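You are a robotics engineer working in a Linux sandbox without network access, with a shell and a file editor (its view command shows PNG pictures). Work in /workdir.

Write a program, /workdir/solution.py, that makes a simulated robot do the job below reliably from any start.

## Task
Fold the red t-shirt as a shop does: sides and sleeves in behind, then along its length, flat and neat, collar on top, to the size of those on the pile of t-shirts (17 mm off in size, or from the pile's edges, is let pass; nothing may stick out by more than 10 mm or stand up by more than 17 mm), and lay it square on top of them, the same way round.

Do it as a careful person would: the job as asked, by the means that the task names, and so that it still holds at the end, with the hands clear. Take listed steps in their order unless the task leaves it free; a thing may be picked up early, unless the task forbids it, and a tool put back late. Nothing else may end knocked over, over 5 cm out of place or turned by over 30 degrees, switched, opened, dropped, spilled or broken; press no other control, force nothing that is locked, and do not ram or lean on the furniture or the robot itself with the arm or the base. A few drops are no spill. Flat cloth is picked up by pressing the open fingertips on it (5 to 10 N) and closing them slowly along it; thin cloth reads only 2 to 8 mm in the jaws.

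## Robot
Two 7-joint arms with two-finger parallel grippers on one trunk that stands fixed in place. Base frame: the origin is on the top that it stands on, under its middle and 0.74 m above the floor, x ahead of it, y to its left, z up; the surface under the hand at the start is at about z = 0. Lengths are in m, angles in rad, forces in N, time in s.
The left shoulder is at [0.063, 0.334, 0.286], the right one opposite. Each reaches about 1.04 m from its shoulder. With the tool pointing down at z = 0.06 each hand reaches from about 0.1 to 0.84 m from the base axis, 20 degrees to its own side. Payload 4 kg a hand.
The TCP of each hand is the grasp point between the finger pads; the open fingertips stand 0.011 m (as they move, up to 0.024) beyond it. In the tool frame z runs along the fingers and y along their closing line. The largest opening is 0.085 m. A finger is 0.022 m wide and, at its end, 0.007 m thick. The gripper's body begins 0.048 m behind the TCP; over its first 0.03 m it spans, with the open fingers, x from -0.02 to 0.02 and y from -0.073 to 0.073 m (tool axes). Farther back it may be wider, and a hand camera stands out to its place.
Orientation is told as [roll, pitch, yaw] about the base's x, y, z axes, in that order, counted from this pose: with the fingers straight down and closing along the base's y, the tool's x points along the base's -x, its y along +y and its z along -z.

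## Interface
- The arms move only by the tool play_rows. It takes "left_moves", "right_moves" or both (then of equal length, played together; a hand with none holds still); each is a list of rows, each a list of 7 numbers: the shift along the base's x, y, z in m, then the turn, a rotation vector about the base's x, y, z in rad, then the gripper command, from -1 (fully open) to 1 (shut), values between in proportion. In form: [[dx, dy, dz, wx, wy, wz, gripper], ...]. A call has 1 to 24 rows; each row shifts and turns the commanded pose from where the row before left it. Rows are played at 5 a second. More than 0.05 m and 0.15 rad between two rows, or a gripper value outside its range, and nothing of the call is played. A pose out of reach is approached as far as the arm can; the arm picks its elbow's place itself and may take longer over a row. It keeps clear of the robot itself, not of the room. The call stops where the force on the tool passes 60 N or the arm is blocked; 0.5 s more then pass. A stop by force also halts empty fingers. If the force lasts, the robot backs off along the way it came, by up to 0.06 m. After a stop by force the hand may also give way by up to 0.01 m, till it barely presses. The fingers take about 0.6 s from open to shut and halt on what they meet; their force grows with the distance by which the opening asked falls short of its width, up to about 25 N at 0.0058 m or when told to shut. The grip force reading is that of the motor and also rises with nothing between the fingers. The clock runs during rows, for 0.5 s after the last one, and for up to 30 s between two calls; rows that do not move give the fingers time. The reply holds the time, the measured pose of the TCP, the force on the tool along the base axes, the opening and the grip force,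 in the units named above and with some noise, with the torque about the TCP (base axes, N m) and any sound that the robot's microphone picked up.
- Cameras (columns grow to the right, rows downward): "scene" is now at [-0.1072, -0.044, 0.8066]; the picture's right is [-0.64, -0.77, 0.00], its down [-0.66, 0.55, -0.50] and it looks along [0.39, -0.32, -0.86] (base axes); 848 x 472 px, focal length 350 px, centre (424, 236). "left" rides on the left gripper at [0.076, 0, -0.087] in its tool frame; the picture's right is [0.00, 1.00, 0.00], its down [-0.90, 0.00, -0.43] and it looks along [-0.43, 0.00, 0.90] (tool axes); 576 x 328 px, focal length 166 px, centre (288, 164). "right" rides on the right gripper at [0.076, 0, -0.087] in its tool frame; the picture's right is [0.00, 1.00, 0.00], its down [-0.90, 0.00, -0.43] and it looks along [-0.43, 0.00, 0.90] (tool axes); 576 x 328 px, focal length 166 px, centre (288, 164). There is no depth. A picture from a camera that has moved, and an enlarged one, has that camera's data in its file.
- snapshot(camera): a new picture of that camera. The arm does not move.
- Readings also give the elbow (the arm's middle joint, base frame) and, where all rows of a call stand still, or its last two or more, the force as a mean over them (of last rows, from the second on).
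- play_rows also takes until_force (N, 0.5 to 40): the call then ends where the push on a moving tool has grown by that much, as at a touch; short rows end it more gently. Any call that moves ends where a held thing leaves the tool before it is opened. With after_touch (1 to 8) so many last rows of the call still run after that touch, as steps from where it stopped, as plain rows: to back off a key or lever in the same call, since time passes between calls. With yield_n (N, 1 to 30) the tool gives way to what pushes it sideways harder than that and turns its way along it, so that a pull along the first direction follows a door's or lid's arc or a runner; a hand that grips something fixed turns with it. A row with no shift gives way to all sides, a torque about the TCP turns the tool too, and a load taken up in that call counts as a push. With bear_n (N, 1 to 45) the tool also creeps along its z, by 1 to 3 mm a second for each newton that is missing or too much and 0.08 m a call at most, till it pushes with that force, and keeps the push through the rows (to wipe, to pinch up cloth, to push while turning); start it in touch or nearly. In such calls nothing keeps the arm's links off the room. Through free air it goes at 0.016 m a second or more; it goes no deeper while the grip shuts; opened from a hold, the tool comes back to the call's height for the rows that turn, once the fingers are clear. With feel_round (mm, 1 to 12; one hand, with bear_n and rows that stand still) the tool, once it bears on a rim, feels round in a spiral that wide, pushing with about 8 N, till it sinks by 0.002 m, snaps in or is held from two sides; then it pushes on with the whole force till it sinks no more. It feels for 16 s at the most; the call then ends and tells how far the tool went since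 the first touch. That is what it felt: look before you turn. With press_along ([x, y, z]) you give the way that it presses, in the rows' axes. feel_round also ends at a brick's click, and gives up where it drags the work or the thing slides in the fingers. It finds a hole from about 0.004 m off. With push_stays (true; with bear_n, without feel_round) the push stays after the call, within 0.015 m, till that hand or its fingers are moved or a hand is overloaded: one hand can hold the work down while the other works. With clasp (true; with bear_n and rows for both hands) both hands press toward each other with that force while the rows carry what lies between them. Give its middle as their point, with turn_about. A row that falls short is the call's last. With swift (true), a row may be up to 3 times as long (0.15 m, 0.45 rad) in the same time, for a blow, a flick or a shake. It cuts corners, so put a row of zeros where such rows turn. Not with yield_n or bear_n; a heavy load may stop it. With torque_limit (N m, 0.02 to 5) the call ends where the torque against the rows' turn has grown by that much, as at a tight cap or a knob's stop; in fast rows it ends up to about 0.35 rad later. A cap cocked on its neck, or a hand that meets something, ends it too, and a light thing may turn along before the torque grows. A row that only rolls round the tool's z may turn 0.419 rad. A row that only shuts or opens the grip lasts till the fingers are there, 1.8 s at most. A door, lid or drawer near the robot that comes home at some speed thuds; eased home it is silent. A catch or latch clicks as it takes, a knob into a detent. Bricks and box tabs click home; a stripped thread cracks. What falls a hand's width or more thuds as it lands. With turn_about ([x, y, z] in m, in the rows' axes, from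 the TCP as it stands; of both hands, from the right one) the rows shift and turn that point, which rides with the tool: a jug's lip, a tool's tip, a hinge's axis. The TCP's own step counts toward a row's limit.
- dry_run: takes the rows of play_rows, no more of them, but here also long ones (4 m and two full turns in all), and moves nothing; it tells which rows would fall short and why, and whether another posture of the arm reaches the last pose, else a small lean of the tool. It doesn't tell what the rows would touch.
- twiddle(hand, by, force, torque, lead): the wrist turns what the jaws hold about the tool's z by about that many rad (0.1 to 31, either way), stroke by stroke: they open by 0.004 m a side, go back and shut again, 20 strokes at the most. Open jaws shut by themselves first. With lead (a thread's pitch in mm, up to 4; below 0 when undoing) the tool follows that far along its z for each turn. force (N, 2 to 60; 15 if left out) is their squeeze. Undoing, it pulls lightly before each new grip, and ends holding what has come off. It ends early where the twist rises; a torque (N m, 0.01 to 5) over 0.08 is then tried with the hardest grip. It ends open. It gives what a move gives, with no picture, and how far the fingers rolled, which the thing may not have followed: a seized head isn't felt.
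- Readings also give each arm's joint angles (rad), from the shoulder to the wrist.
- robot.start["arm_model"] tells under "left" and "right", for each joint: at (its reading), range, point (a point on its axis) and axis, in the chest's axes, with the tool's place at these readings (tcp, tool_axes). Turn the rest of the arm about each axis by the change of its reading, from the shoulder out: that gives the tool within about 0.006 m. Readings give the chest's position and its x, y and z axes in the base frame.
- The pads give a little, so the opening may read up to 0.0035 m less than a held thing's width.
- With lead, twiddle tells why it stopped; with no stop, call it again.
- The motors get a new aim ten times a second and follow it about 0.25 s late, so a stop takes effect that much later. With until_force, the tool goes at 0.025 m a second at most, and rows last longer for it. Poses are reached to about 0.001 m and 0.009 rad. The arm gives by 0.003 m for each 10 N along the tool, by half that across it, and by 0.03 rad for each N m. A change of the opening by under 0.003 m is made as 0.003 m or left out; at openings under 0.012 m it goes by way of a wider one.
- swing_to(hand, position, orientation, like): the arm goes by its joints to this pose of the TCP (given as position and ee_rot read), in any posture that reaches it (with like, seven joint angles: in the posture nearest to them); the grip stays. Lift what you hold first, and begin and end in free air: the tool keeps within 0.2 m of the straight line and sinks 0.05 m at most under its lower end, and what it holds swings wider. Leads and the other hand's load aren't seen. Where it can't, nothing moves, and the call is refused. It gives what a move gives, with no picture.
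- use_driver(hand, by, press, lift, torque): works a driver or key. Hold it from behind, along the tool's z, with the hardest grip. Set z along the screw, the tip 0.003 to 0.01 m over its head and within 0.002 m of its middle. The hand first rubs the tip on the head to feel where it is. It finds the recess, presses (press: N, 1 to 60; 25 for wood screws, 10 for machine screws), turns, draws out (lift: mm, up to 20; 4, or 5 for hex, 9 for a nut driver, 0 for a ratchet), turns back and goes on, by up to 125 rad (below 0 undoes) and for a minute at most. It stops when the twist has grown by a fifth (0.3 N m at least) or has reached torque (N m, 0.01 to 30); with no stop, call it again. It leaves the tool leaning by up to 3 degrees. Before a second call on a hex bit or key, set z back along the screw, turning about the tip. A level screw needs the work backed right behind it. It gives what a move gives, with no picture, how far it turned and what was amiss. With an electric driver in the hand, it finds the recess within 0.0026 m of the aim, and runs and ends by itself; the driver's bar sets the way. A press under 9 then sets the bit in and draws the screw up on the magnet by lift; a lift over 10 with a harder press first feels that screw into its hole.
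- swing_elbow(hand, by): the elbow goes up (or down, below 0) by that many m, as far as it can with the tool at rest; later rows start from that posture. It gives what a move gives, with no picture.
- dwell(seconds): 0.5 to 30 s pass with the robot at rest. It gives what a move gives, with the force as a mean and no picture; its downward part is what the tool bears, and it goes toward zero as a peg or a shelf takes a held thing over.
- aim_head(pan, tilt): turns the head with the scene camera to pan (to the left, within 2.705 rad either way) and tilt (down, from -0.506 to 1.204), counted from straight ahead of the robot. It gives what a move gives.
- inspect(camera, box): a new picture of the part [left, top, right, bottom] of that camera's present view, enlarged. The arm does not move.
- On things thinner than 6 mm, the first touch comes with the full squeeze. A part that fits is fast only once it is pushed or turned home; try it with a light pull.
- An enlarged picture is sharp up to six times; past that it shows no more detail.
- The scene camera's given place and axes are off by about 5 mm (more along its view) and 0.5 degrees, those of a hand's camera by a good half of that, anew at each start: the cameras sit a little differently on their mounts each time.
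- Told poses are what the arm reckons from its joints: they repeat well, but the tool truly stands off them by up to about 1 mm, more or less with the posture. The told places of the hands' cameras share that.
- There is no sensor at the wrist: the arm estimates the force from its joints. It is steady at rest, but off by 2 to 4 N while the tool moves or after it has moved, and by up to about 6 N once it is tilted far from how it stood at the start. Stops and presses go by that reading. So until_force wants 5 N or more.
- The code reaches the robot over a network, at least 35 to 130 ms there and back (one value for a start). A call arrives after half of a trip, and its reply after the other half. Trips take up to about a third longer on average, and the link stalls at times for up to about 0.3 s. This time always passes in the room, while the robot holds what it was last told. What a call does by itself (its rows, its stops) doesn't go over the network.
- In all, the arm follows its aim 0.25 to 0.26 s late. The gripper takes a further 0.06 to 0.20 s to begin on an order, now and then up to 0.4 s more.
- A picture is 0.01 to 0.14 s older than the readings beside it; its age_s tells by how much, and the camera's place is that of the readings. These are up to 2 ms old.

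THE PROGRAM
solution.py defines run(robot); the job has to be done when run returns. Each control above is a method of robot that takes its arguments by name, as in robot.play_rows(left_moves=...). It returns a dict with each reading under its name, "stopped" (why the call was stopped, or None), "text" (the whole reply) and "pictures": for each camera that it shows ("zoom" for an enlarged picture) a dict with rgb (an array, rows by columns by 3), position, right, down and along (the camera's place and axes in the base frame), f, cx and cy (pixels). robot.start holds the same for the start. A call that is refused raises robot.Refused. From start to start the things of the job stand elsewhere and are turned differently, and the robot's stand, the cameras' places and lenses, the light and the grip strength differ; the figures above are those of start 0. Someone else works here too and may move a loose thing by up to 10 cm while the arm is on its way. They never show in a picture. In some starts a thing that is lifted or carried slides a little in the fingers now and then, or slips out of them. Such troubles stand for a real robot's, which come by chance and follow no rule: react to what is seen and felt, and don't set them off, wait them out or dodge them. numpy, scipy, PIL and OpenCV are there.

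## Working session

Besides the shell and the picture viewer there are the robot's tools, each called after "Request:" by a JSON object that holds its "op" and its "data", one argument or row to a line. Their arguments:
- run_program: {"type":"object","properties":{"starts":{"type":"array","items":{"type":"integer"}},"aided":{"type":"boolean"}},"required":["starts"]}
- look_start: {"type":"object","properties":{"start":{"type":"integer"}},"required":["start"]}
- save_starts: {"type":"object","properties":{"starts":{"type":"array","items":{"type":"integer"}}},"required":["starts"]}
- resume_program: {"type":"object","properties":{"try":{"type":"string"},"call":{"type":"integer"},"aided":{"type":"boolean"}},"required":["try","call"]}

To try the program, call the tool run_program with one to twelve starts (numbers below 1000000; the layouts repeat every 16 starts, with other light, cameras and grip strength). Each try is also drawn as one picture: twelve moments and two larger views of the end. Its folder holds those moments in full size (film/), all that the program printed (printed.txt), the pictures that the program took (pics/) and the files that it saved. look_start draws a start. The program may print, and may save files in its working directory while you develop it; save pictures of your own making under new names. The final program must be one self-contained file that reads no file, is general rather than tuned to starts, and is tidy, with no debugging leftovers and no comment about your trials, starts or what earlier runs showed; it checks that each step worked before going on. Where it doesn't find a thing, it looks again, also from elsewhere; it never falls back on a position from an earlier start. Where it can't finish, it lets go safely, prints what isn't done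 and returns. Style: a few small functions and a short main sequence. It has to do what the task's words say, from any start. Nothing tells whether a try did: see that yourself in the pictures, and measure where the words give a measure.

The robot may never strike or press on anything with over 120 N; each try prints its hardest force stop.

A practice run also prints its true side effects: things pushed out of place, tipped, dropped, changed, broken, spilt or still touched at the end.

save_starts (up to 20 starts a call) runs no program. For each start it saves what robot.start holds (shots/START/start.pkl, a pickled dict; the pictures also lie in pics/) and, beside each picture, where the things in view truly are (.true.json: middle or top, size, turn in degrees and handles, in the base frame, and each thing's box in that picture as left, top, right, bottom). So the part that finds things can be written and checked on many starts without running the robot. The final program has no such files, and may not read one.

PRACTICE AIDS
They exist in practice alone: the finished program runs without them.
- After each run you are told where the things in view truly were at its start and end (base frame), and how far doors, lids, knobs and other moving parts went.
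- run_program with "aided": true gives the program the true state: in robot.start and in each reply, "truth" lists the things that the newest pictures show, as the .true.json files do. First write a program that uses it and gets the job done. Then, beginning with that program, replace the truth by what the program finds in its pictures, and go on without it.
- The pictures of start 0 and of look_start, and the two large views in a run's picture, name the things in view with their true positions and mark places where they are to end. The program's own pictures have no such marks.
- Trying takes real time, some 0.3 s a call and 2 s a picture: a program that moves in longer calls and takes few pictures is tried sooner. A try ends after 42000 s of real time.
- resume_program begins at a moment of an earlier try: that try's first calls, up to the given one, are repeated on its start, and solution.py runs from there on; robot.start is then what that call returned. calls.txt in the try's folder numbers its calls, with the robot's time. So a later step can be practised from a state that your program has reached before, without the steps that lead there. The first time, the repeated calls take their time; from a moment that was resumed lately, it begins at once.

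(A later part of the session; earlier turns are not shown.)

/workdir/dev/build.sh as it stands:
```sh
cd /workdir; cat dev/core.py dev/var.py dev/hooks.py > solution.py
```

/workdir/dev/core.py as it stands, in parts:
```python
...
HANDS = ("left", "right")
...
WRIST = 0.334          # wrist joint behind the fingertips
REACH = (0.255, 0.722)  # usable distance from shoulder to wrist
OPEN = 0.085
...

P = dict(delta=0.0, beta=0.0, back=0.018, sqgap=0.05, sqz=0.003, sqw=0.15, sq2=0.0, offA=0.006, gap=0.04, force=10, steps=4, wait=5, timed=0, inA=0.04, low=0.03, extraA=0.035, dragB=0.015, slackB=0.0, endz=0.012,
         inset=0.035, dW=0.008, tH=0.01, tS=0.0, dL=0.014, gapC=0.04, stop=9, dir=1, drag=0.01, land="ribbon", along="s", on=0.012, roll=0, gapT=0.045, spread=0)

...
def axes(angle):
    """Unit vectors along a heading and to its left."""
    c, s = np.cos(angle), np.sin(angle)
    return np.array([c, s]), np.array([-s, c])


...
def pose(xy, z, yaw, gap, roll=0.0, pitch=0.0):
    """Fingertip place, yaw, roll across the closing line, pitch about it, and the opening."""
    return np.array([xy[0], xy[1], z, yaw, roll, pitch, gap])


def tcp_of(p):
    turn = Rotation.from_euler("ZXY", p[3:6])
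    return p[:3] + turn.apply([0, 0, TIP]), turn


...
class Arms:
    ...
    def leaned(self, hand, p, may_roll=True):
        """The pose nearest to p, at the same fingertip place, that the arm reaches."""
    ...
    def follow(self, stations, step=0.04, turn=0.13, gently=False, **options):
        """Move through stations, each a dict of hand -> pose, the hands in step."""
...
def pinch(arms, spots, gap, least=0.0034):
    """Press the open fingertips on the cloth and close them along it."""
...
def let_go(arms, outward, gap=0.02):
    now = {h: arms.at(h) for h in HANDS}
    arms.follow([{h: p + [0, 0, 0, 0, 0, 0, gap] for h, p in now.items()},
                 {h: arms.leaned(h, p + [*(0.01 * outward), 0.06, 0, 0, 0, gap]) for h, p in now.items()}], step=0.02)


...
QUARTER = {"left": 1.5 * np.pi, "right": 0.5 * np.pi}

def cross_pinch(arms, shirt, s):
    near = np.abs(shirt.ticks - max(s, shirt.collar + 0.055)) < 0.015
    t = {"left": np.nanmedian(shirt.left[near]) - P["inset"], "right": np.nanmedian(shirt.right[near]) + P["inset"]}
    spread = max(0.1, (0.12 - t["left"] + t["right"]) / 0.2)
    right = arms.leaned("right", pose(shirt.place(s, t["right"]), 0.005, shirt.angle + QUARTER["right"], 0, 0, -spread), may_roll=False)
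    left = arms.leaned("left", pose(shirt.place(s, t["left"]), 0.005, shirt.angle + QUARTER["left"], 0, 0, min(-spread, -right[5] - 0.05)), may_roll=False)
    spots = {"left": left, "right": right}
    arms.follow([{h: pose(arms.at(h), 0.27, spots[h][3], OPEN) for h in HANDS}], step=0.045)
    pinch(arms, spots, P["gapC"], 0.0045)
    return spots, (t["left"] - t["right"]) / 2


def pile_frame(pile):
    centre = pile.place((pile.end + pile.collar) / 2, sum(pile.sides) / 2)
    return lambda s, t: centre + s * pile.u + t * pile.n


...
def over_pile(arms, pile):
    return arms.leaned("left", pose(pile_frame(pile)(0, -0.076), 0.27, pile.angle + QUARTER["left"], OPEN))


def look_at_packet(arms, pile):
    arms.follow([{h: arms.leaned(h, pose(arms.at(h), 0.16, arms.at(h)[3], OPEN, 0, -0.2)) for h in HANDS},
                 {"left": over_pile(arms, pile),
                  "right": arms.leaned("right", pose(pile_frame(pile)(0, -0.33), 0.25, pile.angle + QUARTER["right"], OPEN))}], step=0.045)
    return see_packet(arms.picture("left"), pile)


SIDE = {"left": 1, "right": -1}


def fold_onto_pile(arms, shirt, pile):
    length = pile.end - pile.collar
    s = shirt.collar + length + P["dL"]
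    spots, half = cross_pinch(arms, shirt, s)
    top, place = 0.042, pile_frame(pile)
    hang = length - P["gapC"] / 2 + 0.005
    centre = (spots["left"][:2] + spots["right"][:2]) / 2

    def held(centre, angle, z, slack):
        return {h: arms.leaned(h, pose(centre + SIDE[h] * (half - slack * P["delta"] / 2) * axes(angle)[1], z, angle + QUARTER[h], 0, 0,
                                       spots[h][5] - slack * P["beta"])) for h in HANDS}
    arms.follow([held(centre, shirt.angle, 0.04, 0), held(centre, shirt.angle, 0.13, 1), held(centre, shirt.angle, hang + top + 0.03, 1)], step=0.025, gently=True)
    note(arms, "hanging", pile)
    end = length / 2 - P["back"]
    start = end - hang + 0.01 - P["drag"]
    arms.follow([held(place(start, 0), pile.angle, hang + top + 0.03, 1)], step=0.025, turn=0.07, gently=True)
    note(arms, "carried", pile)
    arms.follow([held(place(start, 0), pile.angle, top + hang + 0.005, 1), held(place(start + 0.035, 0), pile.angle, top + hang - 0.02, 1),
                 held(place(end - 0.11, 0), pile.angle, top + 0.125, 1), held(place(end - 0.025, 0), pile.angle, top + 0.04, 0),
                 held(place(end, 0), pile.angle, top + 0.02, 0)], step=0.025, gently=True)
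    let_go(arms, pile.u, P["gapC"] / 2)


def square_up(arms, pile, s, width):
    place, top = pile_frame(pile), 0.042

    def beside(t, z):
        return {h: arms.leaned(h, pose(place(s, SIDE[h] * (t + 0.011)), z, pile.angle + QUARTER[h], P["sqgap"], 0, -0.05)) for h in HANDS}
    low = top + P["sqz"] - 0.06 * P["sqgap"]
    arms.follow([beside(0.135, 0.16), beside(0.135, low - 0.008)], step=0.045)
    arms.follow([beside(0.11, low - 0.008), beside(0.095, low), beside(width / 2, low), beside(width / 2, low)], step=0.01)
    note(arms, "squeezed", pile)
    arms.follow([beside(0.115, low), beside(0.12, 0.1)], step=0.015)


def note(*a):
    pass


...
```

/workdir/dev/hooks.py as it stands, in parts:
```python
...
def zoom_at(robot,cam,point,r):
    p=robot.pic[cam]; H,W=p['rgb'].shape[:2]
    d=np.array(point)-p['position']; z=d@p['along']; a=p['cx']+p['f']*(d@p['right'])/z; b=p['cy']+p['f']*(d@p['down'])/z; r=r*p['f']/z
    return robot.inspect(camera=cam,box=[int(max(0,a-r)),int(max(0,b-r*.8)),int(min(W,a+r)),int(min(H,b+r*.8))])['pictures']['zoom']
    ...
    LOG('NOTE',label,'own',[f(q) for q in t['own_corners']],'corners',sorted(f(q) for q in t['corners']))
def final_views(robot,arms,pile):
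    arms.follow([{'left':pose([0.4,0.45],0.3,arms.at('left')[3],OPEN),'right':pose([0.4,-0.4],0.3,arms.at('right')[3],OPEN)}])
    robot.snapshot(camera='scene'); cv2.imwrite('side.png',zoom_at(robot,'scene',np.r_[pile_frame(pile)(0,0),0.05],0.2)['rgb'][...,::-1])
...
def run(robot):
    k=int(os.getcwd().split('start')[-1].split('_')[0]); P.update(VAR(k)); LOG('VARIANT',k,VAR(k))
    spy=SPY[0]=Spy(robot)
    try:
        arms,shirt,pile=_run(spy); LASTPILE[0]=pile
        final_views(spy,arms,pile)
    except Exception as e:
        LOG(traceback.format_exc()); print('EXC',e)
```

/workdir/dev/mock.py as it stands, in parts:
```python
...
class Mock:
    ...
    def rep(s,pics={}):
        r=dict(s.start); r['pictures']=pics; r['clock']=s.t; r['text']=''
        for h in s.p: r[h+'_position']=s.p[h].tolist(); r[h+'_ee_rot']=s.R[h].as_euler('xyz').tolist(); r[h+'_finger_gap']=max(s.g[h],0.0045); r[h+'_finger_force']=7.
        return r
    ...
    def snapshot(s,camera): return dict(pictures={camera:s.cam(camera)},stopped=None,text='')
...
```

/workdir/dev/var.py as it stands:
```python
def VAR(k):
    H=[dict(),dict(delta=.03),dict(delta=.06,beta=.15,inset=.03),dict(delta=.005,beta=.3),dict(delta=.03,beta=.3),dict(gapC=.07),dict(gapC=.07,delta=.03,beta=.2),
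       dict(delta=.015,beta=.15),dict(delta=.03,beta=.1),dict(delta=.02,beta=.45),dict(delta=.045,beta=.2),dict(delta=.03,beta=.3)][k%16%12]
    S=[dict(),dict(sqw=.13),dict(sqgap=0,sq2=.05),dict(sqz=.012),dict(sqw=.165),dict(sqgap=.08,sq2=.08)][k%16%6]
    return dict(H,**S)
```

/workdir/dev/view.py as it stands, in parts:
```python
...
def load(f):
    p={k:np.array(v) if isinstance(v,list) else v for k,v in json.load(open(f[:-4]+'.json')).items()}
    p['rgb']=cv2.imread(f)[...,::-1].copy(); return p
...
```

View /tmp/m.png

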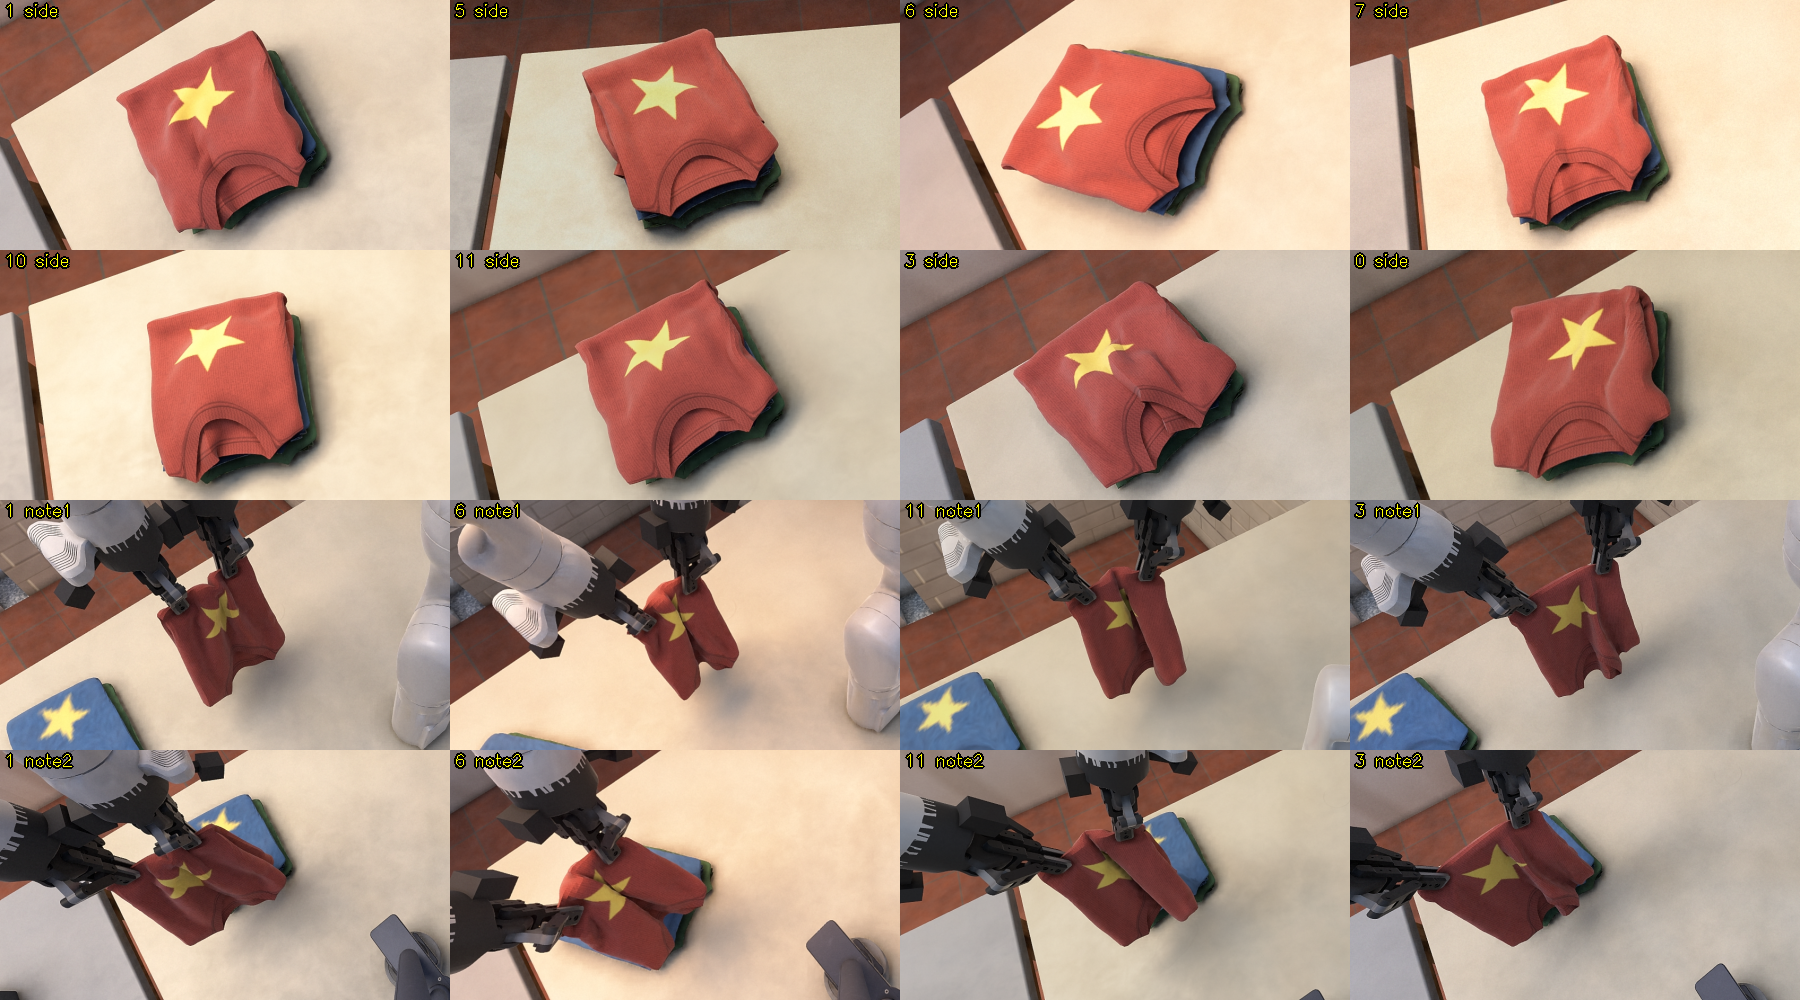

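```bash
cd /workdir && grep -vE "Traceback|File|^    [a-z~^]" runs/015_start8/log.txt | tail -26 | cut -c1-190; grep -B4 -A1 "out of reach" runs/015_start9/log.txt | cut -c1-190; python3 - <<'E'
import pickle
s=pickle.load(open('shots/8/start.pkl','rb'))
print(s['arm_model']['left']); print(s['pictures']['scene']['position'], s['head pan, tilt'] if 'head pan, tilt' in s else [k for k in s])
E
grep -E "^#" runs/015_start1/log.txt | cut -c1-90
```

```text
     l [251, -2, 4] [-0.87, 0.0, -0.11] F [0.1, -0.3, 11.1] gap 0.0077 14.2 q [-1.4, -0.9, -2.0, 2.2, -1.3, 0.8, -2.1]
     r [323, -85, 5] [2.28, -0.0, -0.1] F [-1.1, 1.7, 9.9] gap 0.0077 14.7 q [0.8, 0.6, 0.3, 2.2, -0.6, 0.5, -0.9]
PINCH onto_pile 7.4s [('l', 7.7, 14), ('r', 7.7, 15)]
#25 [ 1241s t=79.2] play_rows fold_onto_pile  
     l [258, -11, 271] [-0.87, -0.0, -0.2] F [-0.9, 0.4, -0.7] gap 0.0071 14.4 q [-1.0, -0.6, -1.4, 1.8, -0.7, 1.3, -2.6]
     r [311, -77, 270] [2.27, 0.0, -0.2] F [0.0, 0.9, -1.6] gap 0.0071 13.3 q [0.9, 0.1, 0.4, 1.8, -0.3, 1.3, -1.3]
#26 [ 1246s t=0.0] snapshot note<fold_onto_pile scene 
#27 [ 1250s t=0.0] inspect zoom_at<note scene 
NOTE hanging own [[33, -32, 82], [21, 21, 80], [16, -27, 116], [3, 33, 127]] corners [[-55, 103, 94], [-52, -77, 87], [29, -69, 93], [48, 70, 87]]
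#28 [ 1343s t=83.0] play_rows fold_onto_pile  
     l [78, 141, 275] [-0.69, -0.0, -0.2] F [-0.4, 0.2, 0.9] gap 0.0071 13.6 q [-0.2, -0.9, -0.6, 2.2, -0.5, 1.6, -2.7]
     r [142, 90, 275] [2.46, 0.01, -0.2] F [-0.3, 0.0, -0.6] gap 0.0071 12.8 q [1.3, 0.2, 0.1, 1.6, -0.2, 1.2, -1.8]
#29 [ 1347s t=0.0] snapshot note<fold_onto_pile scene 
#30 [ 1352s t=0.0] inspect zoom_at<note scene 
NOTE carried own [[30, -31, 87], [20, 19, 84], [16, -28, 120], [3, 33, 131]] corners [[-56, 101, 98], [-49, -79, 94], [29, -69, 97], [49, 66, 91]]
#31 [ 1429s t=85.8] play_rows fold_onto_pile  
     l [129, 204, 181] [-0.68, 0.14, -0.12] F [-1.8, -0.2, 1.5] gap 0.0071 13.9 q [-0.4, -0.9, -0.7, 2.5, -0.5, 1.2, -2.5]
     r [196, 157, 175] [2.47, -0.0, -0.2] F [-0.4, 0.3, -0.5] gap 0.0071 12.5 q [1.3, 0.5, 0.2, 1.6, -0.3, 1.0, -1.7]
     ! left hand out of reach, approached as far as the arm can: row 9 (row 9: the arm would meet the robot's body; short by 0.009 m and 0.017 rad)
                    ~~~~^^^^^
                 held(place(end - 0.11, 0), pile.angle, top + 0.125, 1), held(place(end - 0.025, 0), pile.angle, top + 0.04, 0),
                 ^^^^^^^^^^^^^^^^^^^^^^^^^^^^^^^^^^^^^^^^^^^^^^^^^^^^^^^^^^^^^^^^^^^^^^^^^^^^^^^^^^^^^^^^^^^^^^^^^^^^^^^^^^^^^^^
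                 held(place(end, 0), pile.angle, top + 0.02, 0)], step=0.025, gently=True)
                 ^^^^^^^^^^^^^^^^^^^^^^^^^^^^^^^^^^^^^^^^^^^^^^^^^^^^^^^^^^^^^^^^^^^^^^^^^
<run_path>.Failed: a move fell short

#34 [ 1487s t=0.0] inspect zoom_at<see_packet left 
#35 [ 1495s t=96.0] play_rows square_up  
     l [208, 259, 102] [-0.98, -0.19, -0.03] F [1.8, -0.2, -0.1] gap 0.0499 0.0 q [3.0, -0.1, 3.0, 2.5, -0.2, 0.7, -2.0]
     r [370, 16, 83] [2.16, -0.01, -0.06] F [1.2, 0.1, -0.1] gap 0.0503 0.0 q [0.6, 0.6, -0.3, 1.7, 0.2, 0.8, -2.0]
     ! left hand out of reach, approached as far as the arm can: row 8 (row 8: joint 1, 3, 4 at its end (1 is at the shoulder); short by 0.021 m and 0.052 rad)
Traceback (most recent call last):
{'at': [0.32638, 0.47543, -0.42167, 1.42942, 0.19583, 1.2788, 2.37993], 'range': [[-3.05433, 3.05433], [-2.19911, 2.19911], [-3.05433, 3.05433], [0.03491, 2.53073], [-3.05433, 3.05433], [-2.04204, 2.04204], [-3.05433, 3.05433]], 'point': [[0.06, 0.33, -0.1283], [0.0617, 0.3351, 0.0], [0.155, 0.3103, 0.1871], [0.2421, 0.2746, 0.3753], [0.3823, 0.1319, 0.3164], [0.4555, 0.0616, 0.2859], [0.4552, 0.0614, 0.1185]], 'axis': [[0.0, 0.0, -1.0], [0.3207, 0.9472, 0.0], [0.4336, -0.1468, 0.8891], [0.6372, 0.7476, -0.1873], [0.6919, -0.662, -0.2882], [0.6911, 0.7228, -0.001], [-0.001, -0.0004, -1.0]], 'slides': [False, False, False, False, False, False, False], 'tcp': [0.455, 0.0614, -0.0236], 'tool_axes': [[-1.0, 0.0013, 0.001], [0.0013, 1.0, -0.0004], [-0.001, -0.0004, -1.0]]}
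[-0.0959 -0.0322  0.8097] [-0.466, 0.998]
#1 [    9s t=5.6] play_rows look  
#2 [   10s t=6.4] play_rows look  
#3 [   11s t=0.0] snapshot look right 
#4 [   12s t=0.0] snapshot look left 
#5 [   18s t=9.5] play_rows pinch<fold_first_side  
#6 [   24s t=10.9] play_rows pinch<fold_first_side  
#7 [  245s t=19.4] play_rows bear<pinch  
#8 [  368s t=24.1] play_rows carry<fold_first_side  
#9 [  407s t=26.1] play_rows let_go<fold_first_side  
#10 [  413s t=29.1] play_rows look  
#11 [  414s t=0.0] snapshot look right 
#12 [  415s t=0.0] snapshot look left 
#13 [  421s t=32.2] play_rows pinch<fold_second_side  
#14 [  437s t=34.4] play_rows pinch<fold_second_side  
#15 [  635s t=42.0] play_rows bear<pinch  
#16 [  752s t=46.9] play_rows carry<fold_second_side  
#17 [  785s t=49.7] play_rows let_go<fold_second_side  
#18 [  793s t=53.4] play_rows look  
#19 [  794s t=0.0] snapshot look right 
#20 [  794s t=0.0] snapshot look left 
#21 [  801s t=57.5] play_rows cross_pinch<fold_onto_pile  
#22 [  805s t=59.5] play_rows pinch<cross_pinch  
#23 [  812s t=60.9] play_rows pinch<cross_pinch  
#24 [ 1108s t=68.9] play_rows bear<pinch  
#25 [ 1217s t=72.6] play_rows fold_onto_pile  
#26 [ 1221s t=0.0] snapshot note<fold_onto_pile scene 
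#27 [ 1225s t=0.0] inspect zoom_at<note scene 
#28 [ 1332s t=76.9] play_rows fold_onto_pile  
#29 [ 1336s t=0.0] snapshot note<fold_onto_pile scene 
#30 [ 1340s t=0.0] inspect zoom_at<note scene 
#31 [ 1484s t=81.5] play_rows fold_onto_pile  
#32 [ 1529s t=83.5] play_rows let_go<fold_onto_pile  
#33 [ 1534s t=86.5] play_rows look_at_packet  
#34 [ 1534s t=0.0] snapshot look_at_packet left 
#35 [ 1535s t=0.0] inspect zoom_at<see_packet left 
#36 [ 1540s t=89.2] play_rows square_up  
#37 [ 1592s t=92.5] play_rows square_up  
#38 [ 1595s t=0.0] snapshot note<square_up scene 
#39 [ 1599s t=0.0] inspect zoom_at<note scene 
#40 [ 1625s t=95.0] play_rows square_up  
#41 [ 1629s t=98.0] play_rows look_at_packet  
#42 [ 1630s t=0.0] snapshot look_at_packet left 
#43 [ 1631s t=0.0] inspect zoom_at<see_packet left 
#44 [ 1636s t=101.5] play_rows square_up  
#45 [ 1668s t=104.7] play_rows square_up  
#46 [ 1671s t=0.0] snapshot note<square_up scene 
#47 [ 1674s t=0.0] inspect zoom_at<note scene 
#48 [ 1693s t=107.4] play_rows square_up  
#49 [ 1696s t=110.4] play_rows look_at_packet  
#50 [ 1697s t=0.0] snapshot look_at_packet left 
#51 [ 1697s t=0.0] inspect zoom_at<see_packet left 
#52 [ 1701s t=114.0] play_rows final_views<_run_code  
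#53 [ 1702s t=0.0] snapshot final_views<_run_code scene 
#54 [ 1703s t=0.0] inspect zoom_at<final_views scene 
```

View /workdir/runs/015_start8/film.png

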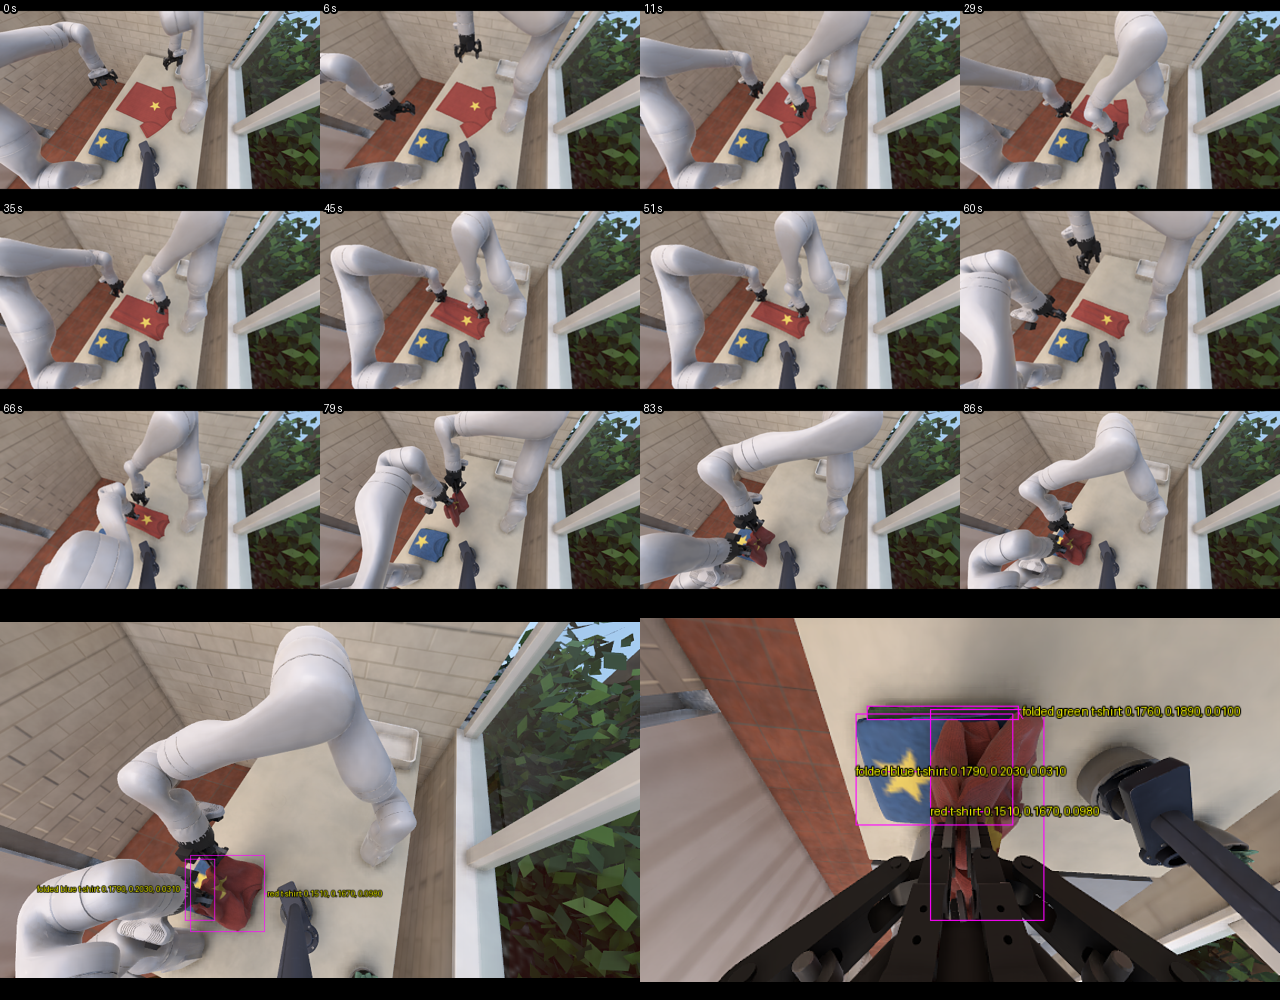

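```bash
cd /workdir && cp dev/core.py dev/core_015.py && python3 - <<'E'
s=open('dev/core.py').read()
a=s.index('def cross_pinch'); b=s.index('def pile_frame')
s=s[:a]+'''SIDE = {"left": 1, "right": -1}


def across(centre, angle, z, half, lean, gap=0.0, ahead=0.0):
    """Both hands on a line across a shirt, closing along it, their wrists leaning apart and by lean to the right."""
    spread = max(0.08, (0.135 - 2 * half) / 0.6)
    return {h: pose(centre + SIDE[h] * half * axes(angle)[1], z, angle + QUARTER[h], gap, -SIDE[h] * ahead, SIDE[h] * lean - spread) for h in HANDS}


def cramp(arms, poses):
    """How far the wrists are out of reach and the cameras too near to their shoulders."""
    total = 0
    for h, p in poses.items():
        turn = tcp_of(p)[1]
        span = np.linalg.norm(p[:3] + turn.apply([0, 0, WRIST]) - arms.shoulder[h])
        camera = p[:3] + turn.apply([-0.076, 0, 0.111]) - arms.shoulder[h]
        total += max(0, span - REACH[1]) + 0.05 * max(0, REACH[0] - span) + max(0, 0.09 - np.linalg.norm([*camera[:2], max(0, camera[2])]))
    return total


'''+s[b:]
a=s.index('SIDE = {"left": 1, "right": -1}\n\n\ndef fold_onto_pile'); b=s.index('def square_up')
s=s[:a]+'''def fold_onto_pile(arms, shirt, pile):
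    length, gap = pile.end - pile.collar, P["gapC"]
    s = shirt.collar + length + P["dL"]
    near = np.abs(shirt.ticks - s) < 0.015
    left, right = np.nanmedian(shirt.left[near]), np.nanmedian(shirt.right[near])
    centre, half = shirt.place(s, (left + right) / 2), (left - right) / 2 - P["inset"]
    top, place = 0.042, pile_frame(pile)
    hang = length - gap / 2 + 0.01
    end = length / 2 - 0.55 * gap + 0.004
    start = end - hang + 0.015 - P["drag"]
    e = P["early"]
    lift = [(centre, shirt.angle, z, slack, 0) for z, slack in ((0.04, 0), (0.13, 1), (hang + top + 0.025, 1))]
    lay = [(place(s, 0), pile.angle, top + z, slack, ahead * P["roll"]) for s, z, slack, ahead in (
        (start, hang + 0.025, 1, 0), (start, hang, 1, 0), (start + 0.035, hang - 0.025, 1 - e / 2, 0), (end - 0.1, 0.115, 1 - e, 0.3), (end - 0.025, 0.04, 0, 1), (end, 0.02, 0, 1))]
    lean = min(np.arange(-0.5, 0.51, 0.02), key=lambda a: abs(a) + 100 * sum(cramp(arms, across(c, angle, z, half, a)) for c, angle, z, _, _ in lift + lay))
    spots = across(centre, shirt.angle, 0.005, half, lean)
    arms.follow([{h: pose(arms.at(h), 0.27, spots[h][3], OPEN) for h in HANDS}], step=0.045)
    pinch(arms, spots, gap, 0.0062)

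    def held(centre, angle, z, slack, ahead):
        poses = across(centre, angle, z, half - slack * P["delta"] / 2, lean, 0, ahead)
        return {h: arms.leaned(h, p) for h, p in poses.items()}
    arms.follow([held(*k) for k in lift], step=0.025, gently=True)
    note(arms, "hanging", pile)
    arms.follow([held(*lay[0])], step=0.025, turn=0.07, gently=True)
    arms.follow([held(*k) for k in lay[1:]], step=0.025, gently=True)
    let_go(arms, pile.u, 0.025)


def pat(arms, pile, s):
    place = pile_frame(pile)
    at = lambda z: {h: arms.leaned(h, p) for h, p in across(place(s, 0), pile.angle, z, 0.07, 0, 0.0).items()}
    arms.follow([at(0.13), at(0.085)], step=0.045)
    arms.follow([at(0.05), at(0.05), at(0.05), at(0.11)], step=0.015)


'''+s[b:]
s=s.replace('''    look_at_packet(arms, pile)
    square_up(arms, pile, -0.06, P["sqw"])
    look_at_packet(arms, pile)
    square_up(arms, pile, -0.06 + P["sq2"], P["sqw"])
    look_at_packet(arms, pile)
''','''    look_at_packet(arms, pile)
    stereo(arms, pile)
    pat(arms, pile, 0.09)
    look_at_packet(arms, pile)
    stereo(arms, pile)
''')
s=s.replace('pile_frame(pile)(0, -0.076)','pile_frame(pile)(0, -0.056)')
s=s.replace('P = dict(delta','P = dict(early=0, delta').replace('dW=0.008, tH=0.01','dW=0.002, tH=0.01').replace('dL=0.014','dL=0.01')
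open('dev/core.py','w').write(s)
h=open('dev/hooks.py').read()
h=h.replace('def final_views','''def stereo(arms,pile):
    import pickle
    robot=arms.robot; c=pile_frame(pile)(0,0); out=[]
    for s,t in((0.06,-0.056),(-0.06,-0.056),(0,-0.11)):
        try: arms.follow([{'left':arms.leaned('left',pose(pile_frame(pile)(s,t),0.27,pile.angle+QUARTER['left'],OPEN))}],step=0.03)
        except Failed: pass
        robot.snapshot(camera='left'); out.append(zoom_at(robot,'left',np.r_[c,0.06],0.16))
    pickle.dump(dict(pics=out,c=c,angle=pile.angle),open(f'stereo{NP[0]}.pkl','wb'))
def final_views''')
open('dev/hooks.py','w').write(h)
open('dev/var.py','w').write('''def VAR(k):
    G=lambda g,d,i,**o: dict(gapC=g,delta=d,inset=i,**o)
    return [G(.07,0,.035),G(.07,.015,.035,roll=.5),G(.08,0,.035,roll=.5),G(.06,.02,.03),G(.08,.015,.045),G(.06,0,.045),G(.07,.03,.03,early=1,roll=.5),
       G(.07,0,.025,roll=.5),G(.07,.015,.035),G(.07,.03,.035),G(.08,.03,.03,early=1),G(.07,.015,.035,early=1)][k%16%12]
''')
E
bash dev/build.sh; python3 dev/mock.py 5 8 9 3 2>&1 | tail -20; for k in 5 8 9 3; do grep -A2 -E "fold_onto_pile *$" /tmp/mock_start$k/log.txt | grep -E "^ +[lr] " | cut -c1-50 | tail -6; echo; done
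```

```text
EXC no grip
5 done t=57
EXC no grip
8 done t=58
EXC no grip
9 done t=58
EXC no grip
3 done t=57
     l [424, -174, 25] [-1.73, 0.0, -0.08] F [0.0,
     r [385, -415, 25] [1.41, 0.0, -0.08] F [0.0, 
     l [424, -174, 5] [-1.73, 0.0, -0.08] F [0.0, 
     r [385, -415, 5] [1.41, -0.0, -0.08] F [0.0, 
     l [424, -174, 25] [-1.73, 0.0, -0.08] F [0.0,
     r [385, -415, 25] [1.41, -0.0, -0.08] F [0.0,

     l [286, -62, 30] [-0.9, 0.0, -0.58] F [0.0, 0
     r [457, -277, 28] [2.24, 0.0, 0.42] F [0.0, 0
     l [286, -62, 10] [-0.9, 0.0, -0.58] F [0.0, 0
     r [457, -277, 8] [2.24, -0.0, 0.42] F [0.0, 0
     l [286, -62, 30] [-0.9, 0.0, -0.58] F [0.0, 0
     r [457, -277, 28] [2.24, -0.0, 0.42] F [0.0, 

     l [374, -126, 25] [-1.63, 0.0, -0.06] F [0.0,
     r [359, -388, 25] [1.51, 0.0, -0.1] F [0.0, 0
     l [374, -126, 5] [-1.63, -0.0, -0.06] F [0.0,
     r [359, -388, 5] [1.51, -0.0, -0.1] F [0.0, 0
     l [374, -126, 25] [-1.63, -0.0, -0.06] F [0.0
     r [359, -388, 25] [1.51, -0.0, -0.1] F [0.0, 

     l [361, -176, 25] [-1.65, -0.0, -0.08] F [0.0
     r [340, -449, 25] [1.49, 0.0, -0.08] F [0.0, 
     l [361, -176, 5] [-1.65, 0.0, -0.08] F [0.0, 
     r [340, -449, 5] [1.49, 0.0, -0.08] F [0.0, 0
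     l [361, -176, 25] [-1.65, 0.0, -0.08] F [0.0,
     r [340, -449, 25] [1.49, 0.0, -0.08] F [0.0, 
```

```bash
cd /workdir && sed -i 's/max(s.g\[h\],0.0045)/max(s.g[h],0.007)/' dev/mock.py && sed -i "s/P.update(VAR(k)); /P.update(VAR(k)); P.update(dict(inset=.11) if 'mock' in os.getcwd() else {}); /" dev/hooks.py && bash dev/build.sh; python3 dev/mock.py 5 8 9 3 2>&1 | tail -20; for k in 5 8 9; do grep -A2 -E "fold_onto_pile *$" /tmp/mock_start$k/log.txt | grep -E "^ +[lr] " | cut -c1-50 | tail -10; echo; done
```

```text
5 done t=77
8 done t=78
9 done t=76
EXC 'NoneType' object has no attribute 'any'
3 done t=61
     l [414, -238, 7] [-1.73, 0.0, -0.08] F [0.0, 
     r [396, -351, 7] [1.41, -0.0, -0.08] F [0.0, 
     l [414, -238, 261] [-1.73, 0.0, -0.08] F [0.0
     r [396, -351, 261] [1.41, 0.0, -0.08] F [0.0,
     l [384, 152, 261] [-1.23, 0.0, -0.08] F [0.0,
     r [422, 45, 261] [1.91, 0.0, -0.08] F [0.0, 0
     l [563, 215, 62] [-1.23, 0.0, -0.08] F [0.0, 
     r [601, 107, 62] [1.91, 0.0, -0.08] F [0.0, 0
     l [572, 218, 122] [-1.23, 0.0, -0.08] F [0.0,
     r [610, 111, 122] [1.91, 0.0, -0.08] F [0.0, 

     l [333, -121, 9] [-0.9, -0.0, 0.36] F [0.0, 0
     r [410, -218, 10] [2.24, -0.0, -0.52] F [0.0,
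     l [338, -127, 258] [-0.9, 0.0, 0.36] F [0.0, 
     r [406, -212, 258] [2.24, 0.0, -0.52] F [0.0,
     l [86, 163, 258] [-0.7, 0.0, 0.36] F [0.0, 0.
     r [170, 93, 258] [2.44, 0.0, -0.52] F [0.0, 0
     l [200, 311, 62] [-0.7, 0.0, 0.36] F [0.0, 0.
     r [295, 231, 62] [2.44, 0.0, -0.52] F [0.0, 0
     l [206, 318, 122] [-0.7, 0.0, 0.36] F [0.0, 0
     r [301, 239, 122] [2.44, 0.0, -0.52] F [0.0, 

     l [369, -201, 6] [-1.63, 0.0, -0.08] F [0.0, 
     r [363, -313, 6] [1.51, 0.0, -0.08] F [0.0, 0
     l [368, -216, 254] [-1.63, 0.0, -0.08] F [0.0
     r [364, -298, 254] [1.51, 0.0, -0.08] F [0.0,
     l [227, 157, 254] [-0.98, 0.0, -0.08] F [0.0,
     r [273, 89, 254] [2.17, 0.0, -0.08] F [0.0, 0
     l [369, 271, 62] [-0.98, 0.0, -0.08] F [0.0, 
     r [432, 179, 62] [2.17, 0.0, -0.08] F [0.0, 0
     l [378, 277, 122] [-0.98, 0.0, -0.08] F [0.0,
     r [440, 184, 122] [2.17, 0.0, -0.08] F [0.0, 
```

Request:
{"op": "run_program", "data": {
  "starts": [0,1,2,3,4,5,6,7,8,9,10,11],
  "aided": true
}}

```text
start 0: the program ran to its end; ended at 106 s after 58 calls; force stops 0; side effects: none; picture: runs/016_start0/film.png
truly, at the start (base frame, m): red t-shirt middle [0.347, -0.293, 0.002], its own corners (two of the hem, then the upper outer ends) [[0.567, -0.474, 0.002], [0.589, -0.142, 0.002], [0.249, -0.033, 0.003], [0.216, -0.537, 0.003]], the middle of its top edge [0.144, -0.279, 0.002], 100% lying open; folded blue t-shirt middle [0.461, 0.163, 0.031], turned 63.0 degrees; folded green t-shirt middle [0.452, 0.159, 0.01], turned 60.0 degrees
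truly, at the end (base frame, m): red t-shirt middle [0.468, 0.157, 0.057], its own corners (two of the hem, then the upper outer ends) [[0.391, 0.175, 0.055], [0.404, 0.254, 0.045], [0.427, 0.175, 0.046], [0.446, 0.208, 0.059]], the middle of its top edge [0.369, 0.2, 0.043], 26% lying open; label feeder middle [0.389, 0.63, 0.038], turned 90.0 degrees; folded blue t-shirt middle [0.461, 0.163, 0.031], turned 63.0 degrees; folded green t-shirt middle [0.452, 0.159, 0.01], turned 60.0 degrees; fudge box middle [0.325, 0.754, 0.016], turned 86.0 degrees

start 1: the program ran to its end; ended at 112 s after 59 calls; force stops 0; side effects: none; picture: runs/016_start1/film.png
truly, at the start (base frame, m): red t-shirt middle [0.339, -0.294, 0.002], its own corners (two of the hem, then the upper outer ends) [[0.578, -0.449, 0.002], [0.562, -0.117, 0.002], [0.212, -0.048, 0.003], [0.238, -0.552, 0.002]], the middle of its top edge [0.136, -0.304, 0.002], 100% lying open; folded blue t-shirt middle [0.414, 0.156, 0.031], turned 83.0 degrees; folded green t-shirt middle [0.404, 0.16, 0.01], turned 80.0 degrees
truly, at the end (base frame, m): red t-shirt middle [0.417, 0.153, 0.056], its own corners (two of the hem, then the upper outer ends) [[0.325, 0.127, 0.046], [0.333, 0.187, 0.048], [0.36, 0.134, 0.057], [0.373, 0.197, 0.068]], the middle of its top edge [0.306, 0.167, 0.043], 28% lying open; label feeder middle [0.389, 0.63, 0.038], turned 90.0 degrees; folded blue t-shirt middle [0.414, 0.156, 0.031], turned 83.0 degrees; folded green t-shirt middle [0.404, 0.16, 0.01], turned 80.0 degrees

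start 2: the program ran to its end; ended at 106 s after 59 calls; force stops 0; side effects: none; picture: runs/016_start2/film.png
truly, at the start (base frame, m): red t-shirt middle [0.345, -0.289, 0.002], its own corners (two of the hem, then the upper outer ends) [[0.589, -0.435, 0.002], [0.562, -0.103, 0.002], [0.21, -0.047, 0.003], [0.252, -0.55, 0.003]], the middle of its top edge [0.143, -0.306, 0.002], 100% lying open; folded blue t-shirt middle [0.335, 0.178, 0.031], turned 119.0 degrees; folded green t-shirt middle [0.329, 0.174, 0.01], turned 117.0 degrees
truly, at the end (base frame, m): red t-shirt middle [0.344, 0.182, 0.056], its own corners (two of the hem, then the upper outer ends) [[0.268, 0.101, 0.045], [0.258, 0.156, 0.063], [0.315, 0.114, 0.053], [0.295, 0.216, 0.057]], the middle of its top edge [0.25, 0.13, 0.046], 25% lying open; label feeder middle [0.389, 0.63, 0.038], turned 90.0 degrees; folded blue t-shirt middle [0.335, 0.178, 0.031], turned 119.0 degrees; folded green t-shirt middle [0.329, 0.174, 0.01], turned 117.0 degrees; green tea box middle [0.49, 0.754, 0.022], turned 93.0 degrees

start 3: the program ran to its end; ended at 107 s after 58 calls; force stops 0; side effects: none; picture: runs/016_start3/film.png
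truly, at the start (base frame, m): red t-shirt middle [0.351, -0.307, 0.002], its own corners (two of the hem, then the upper outer ends) [[0.569, -0.49, 0.002], [0.594, -0.158, 0.002], [0.256, -0.046, 0.003], [0.217, -0.549, 0.003]], the middle of its top edge [0.149, -0.291, 0.002], 100% lying open; folded blue t-shirt middle [0.486, 0.166, 0.031], turned 99.0 degrees; folded green t-shirt middle [0.475, 0.155, 0.01], turned 96.0 degrees
truly, at the end (base frame, m): red t-shirt middle [0.489, 0.163, 0.057], its own corners (two of the hem, then the upper outer ends) [[0.429, 0.112, 0.055], [0.392, 0.168, 0.048], [0.476, 0.125, 0.056], [0.433, 0.197, 0.064]], the middle of its top edge [0.379, 0.154, 0.043], 27% lying open; folded blue t-shirt middle [0.486, 0.166, 0.031], turned 99.0 degrees; folded green t-shirt middle [0.475, 0.155, 0.01], turned 96.0 degrees

start 4: the program ran to its end; ended at 80 s after 27 calls; force stops 0; side effects: child tee is still touched; picture: runs/016_start4/film.png
truly, at the start (base frame, m): red t-shirt middle [0.345, -0.322, 0.002], its own corners (two of the hem, then the upper outer ends) [[0.545, -0.525, 0.002], [0.601, -0.197, 0.002], [0.274, -0.054, 0.003], [0.189, -0.551, 0.003]], the middle of its top edge [0.145, -0.288, 0.002], 100% lying open; folded blue t-shirt middle [0.427, 0.151, 0.031], turned 105.0 degrees; folded green t-shirt middle [0.417, 0.138, 0.01], turned 102.0 degrees
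truly, at the end (base frame, m): red t-shirt middle [0.33, 0.052, 0.179], its own corners (two of the hem, then the upper outer ends) [[0.355, 0.038, 0.058], [0.331, 0.061, 0.063], [0.345, -0.004, 0.135], [0.312, 0.083, 0.158]], the middle of its top edge [0.307, 0.043, 0.081], 8% lying open; folded blue t-shirt middle [0.427, 0.151, 0.031], turned 105.0 degrees; folded green t-shirt middle [0.417, 0.138, 0.01], turned 102.0 degrees; succulent middle [-0.035, 0.21, 0.053], turned -70.0 degrees
EXC a move fell short

start 5: the program ran to its end; ended at 110 s after 58 calls; force stops 0; side effects: none; picture: runs/016_start5/film.png
truly, at the start (base frame, m): red t-shirt middle [0.404, -0.284, 0.002], its own corners (two of the hem, then the upper outer ends) [[0.606, -0.485, 0.002], [0.659, -0.156, 0.002], [0.331, -0.017, 0.003], [0.251, -0.515, 0.003]], the middle of its top edge [0.204, -0.252, 0.002], 100% lying open; folded blue t-shirt middle [0.491, 0.138, 0.031], turned 109.0 degrees; folded green t-shirt middle [0.482, 0.128, 0.01], turned 107.0 degrees; white wash basket middle [0.12, -0.73, 0.033], turned 90.0 degrees
truly, at the end (base frame, m): red t-shirt middle [0.497, 0.14, 0.054], its own corners (two of the hem, then the upper outer ends) [[0.434, 0.064, 0.048], [0.415, 0.144, 0.046], [0.449, 0.087, 0.053], [0.442, 0.156, 0.064]], the middle of its top edge [0.39, 0.095, 0.043], 30% lying open; label feeder middle [0.439, 0.63, 0.038], turned 90.0 degrees; folded blue t-shirt middle [0.491, 0.138, 0.031], turned 109.0 degrees; lavender soap middle [0.457, 0.754, 0.013], turned 87.0 degrees

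start 6: the program ran to its end; ended at 104 s after 59 calls; force stops 0; side effects: none; picture: runs/016_start6/film.png
truly, at the start (base frame, m): red t-shirt middle [0.335, -0.296, 0.002], its own corners (two of the hem, then the upper outer ends) [[0.578, -0.444, 0.002], [0.553, -0.112, 0.002], [0.202, -0.053, 0.003], [0.239, -0.556, 0.003]], the middle of its top edge [0.133, -0.311, 0.002], 100% lying open; folded blue t-shirt middle [0.368, 0.201, 0.031], turned 120.0 degrees; folded green t-shirt middle [0.362, 0.196, 0.01], turned 118.0 degrees
truly, at the end (base frame, m): red t-shirt middle [0.373, 0.209, 0.057], its own corners (two of the hem, then the upper outer ends) [[0.31, 0.16, 0.044], [0.277, 0.18, 0.048], [0.363, 0.142, 0.051], [0.302, 0.207, 0.067]], the middle of its top edge [0.293, 0.152, 0.045], 26% lying open; label feeder middle [0.389, 0.63, 0.038], turned 90.0 degrees; folded blue t-shirt middle [0.368, 0.201, 0.031], turned 120.0 degrees; folded green t-shirt middle [0.362, 0.196, 0.01], turned 118.0 degrees; green tea box middle [0.49, 0.754, 0.022], turned 93.0 degrees

start 7: the program ran to its end; ended at 108 s after 59 calls; force stops 0; side effects: none; picture: runs/016_start7/film.png
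truly, at the start (base frame, m): red t-shirt middle [0.342, -0.296, 0.002], its own corners (two of the hem, then the upper outer ends) [[0.592, -0.433, 0.002], [0.552, -0.103, 0.002], [0.198, -0.059, 0.003], [0.258, -0.56, 0.002]], the middle of its top edge [0.141, -0.32, 0.002], 100% lying open; folded blue t-shirt middle [0.385, 0.173, 0.031], turned 92.0 degrees; folded green t-shirt middle [0.375, 0.168, 0.01], turned 90.0 degrees
truly, at the end (base frame, m): red t-shirt middle [0.39, 0.172, 0.056], its own corners (two of the hem, then the upper outer ends) [[0.296, 0.115, 0.045], [0.298, 0.198, 0.053], [0.34, 0.129, 0.056], [0.347, 0.222, 0.066]], the middle of its top edge [0.281, 0.167, 0.043], 27% lying open; label feeder middle [0.389, 0.63, 0.038], turned 90.0 degrees; folded blue t-shirt middle [0.385, 0.173, 0.031], turned 92.0 degrees; folded green t-shirt middle [0.375, 0.168, 0.01], turned 90.0 degrees; green tea box middle [0.49, 0.754, 0.022], turned 93.0 degrees

start 8: the program ran to its end; ended at 108 s after 45 calls; force stops 0; side effects: none; picture: runs/016_start8/film.png
truly, at the start (base frame, m): red t-shirt middle [0.355, -0.166, 0.002], its own corners (two of the hem, then the upper outer ends) [[0.64, -0.148, 0.002], [0.429, 0.11, 0.002], [0.107, -0.043, 0.003], [0.426, -0.433, 0.003]], the middle of its top edge [0.198, -0.294, 0.002], 100% lying open; white wash basket middle [0.495, -0.679, 0.033], turned 135.0 degrees; folded blue t-shirt middle [0.179, 0.203, 0.031], turned 140.0 degrees; folded green t-shirt middle [0.176, 0.189, 0.01], turned 138.0 degrees
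truly, at the end (base frame, m): red t-shirt middle [0.185, 0.21, 0.054], its own corners (two of the hem, then the upper outer ends) [[0.181, 0.108, 0.045], [0.099, 0.168, 0.046], [0.176, 0.176, 0.046], [0.124, 0.177, 0.056]], the middle of its top edge [0.102, 0.124, 0.043], 30% lying open; folded blue t-shirt middle [0.179, 0.203, 0.031], turned 140.0 degrees; folded green t-shirt middle [0.176, 0.189, 0.01], turned 138.0 degrees
EXC a move fell short

start 9: the program ran to its end; ended at 119 s after 58 calls; force stops 0; side effects: none; picture: runs/016_start9/film.png
truly, at the start (base frame, m): red t-shirt middle [0.368, -0.26, 0.002], its own corners (two of the hem, then the upper outer ends) [[0.588, -0.441, 0.002], [0.61, -0.109, 0.002], [0.27, 0.0, 0.003], [0.237, -0.504, 0.003]], the middle of its top edge [0.165, -0.246, 0.002], 100% lying open; folded blue t-shirt middle [0.341, 0.177, 0.031], turned 123.0 degrees; folded green t-shirt middle [0.336, 0.172, 0.01], turned 120.0 degrees
truly, at the end (base frame, m): red t-shirt middle [0.344, 0.176, 0.056], its own corners (two of the hem, then the upper outer ends) [[0.281, 0.092, 0.049], [0.255, 0.144, 0.062], [0.317, 0.149, 0.046], [0.298, 0.189, 0.056]], the middle of its top edge [0.257, 0.114, 0.044], 26% lying open; label feeder middle [0.389, 0.63, 0.038], turned 90.0 degrees; folded blue t-shirt middle [0.341, 0.177, 0.031], turned 123.0 degrees; folded green t-shirt middle [0.336, 0.172, 0.01], turned 120.0 degrees; lavender soap middle [0.407, 0.754, 0.013], turned 87.0 degrees; green tea box middle [0.49, 0.754, 0.022], turned 93.0 degrees

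start 10: the program ran to its end; ended at 113 s after 59 calls; force stops 0; side effects: none; picture: runs/016_start10/film.png
truly, at the start (base frame, m): red t-shirt middle [0.365, -0.29, 0.002], its own corners (two of the hem, then the upper outer ends) [[0.602, -0.449, 0.002], [0.59, -0.116, 0.002], [0.242, -0.042, 0.003], [0.259, -0.546, 0.003]], the middle of its top edge [0.162, -0.297, 0.002], 100% lying open; folded blue t-shirt middle [0.366, 0.137, 0.031], turned 80.0 degrees; folded green t-shirt middle [0.357, 0.14, 0.01], turned 78.0 degrees
truly, at the end (base frame, m): red t-shirt middle [0.371, 0.134, 0.055], its own corners (two of the hem, then the upper outer ends) [[0.293, 0.119, 0.053], [0.282, 0.184, 0.047], [0.335, 0.129, 0.049], [0.319, 0.178, 0.064]], the middle of its top edge [0.265, 0.155, 0.043], 27% lying open; label feeder middle [0.389, 0.63, 0.038], turned 90.0 degrees; folded blue t-shirt middle [0.366, 0.137, 0.031], turned 80.0 degrees; green tea box middle [0.49, 0.754, 0.022], turned 93.0 degrees; folded green t-shirt middle [0.357, 0.14, 0.01], turned 78.0 degrees

start 11: the program ran to its end; ended at 113 s after 58 calls; force stops 0; side effects: none; picture: runs/016_start11/film.png
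truly, at the start (base frame, m): red t-shirt middle [0.367, -0.323, 0.002], its own corners (two of the hem, then the upper outer ends) [[0.563, -0.53, 0.002], [0.625, -0.202, 0.002], [0.301, -0.054, 0.003], [0.207, -0.549, 0.003]], the middle of its top edge [0.168, -0.285, 0.002], 100% lying open; folded blue t-shirt middle [0.485, 0.136, 0.031], turned 90.0 degrees; folded green t-shirt middle [0.475, 0.134, 0.01], turned 87.0 degrees; white wash basket middle [0.07, -0.73, 0.033], turned 90.0 degrees
truly, at the end (base frame, m): red t-shirt middle [0.499, 0.148, 0.059], its own corners (two of the hem, then the upper outer ends) [[0.432, 0.1, 0.043], [0.397, 0.181, 0.046], [0.445, 0.099, 0.051], [0.451, 0.188, 0.073]], the middle of its top edge [0.383, 0.152, 0.043], 27% lying open; label feeder middle [0.389, 0.63, 0.038], turned 90.0 degrees; folded blue t-shirt middle [0.485, 0.136, 0.031], turned 90.0 degrees
```

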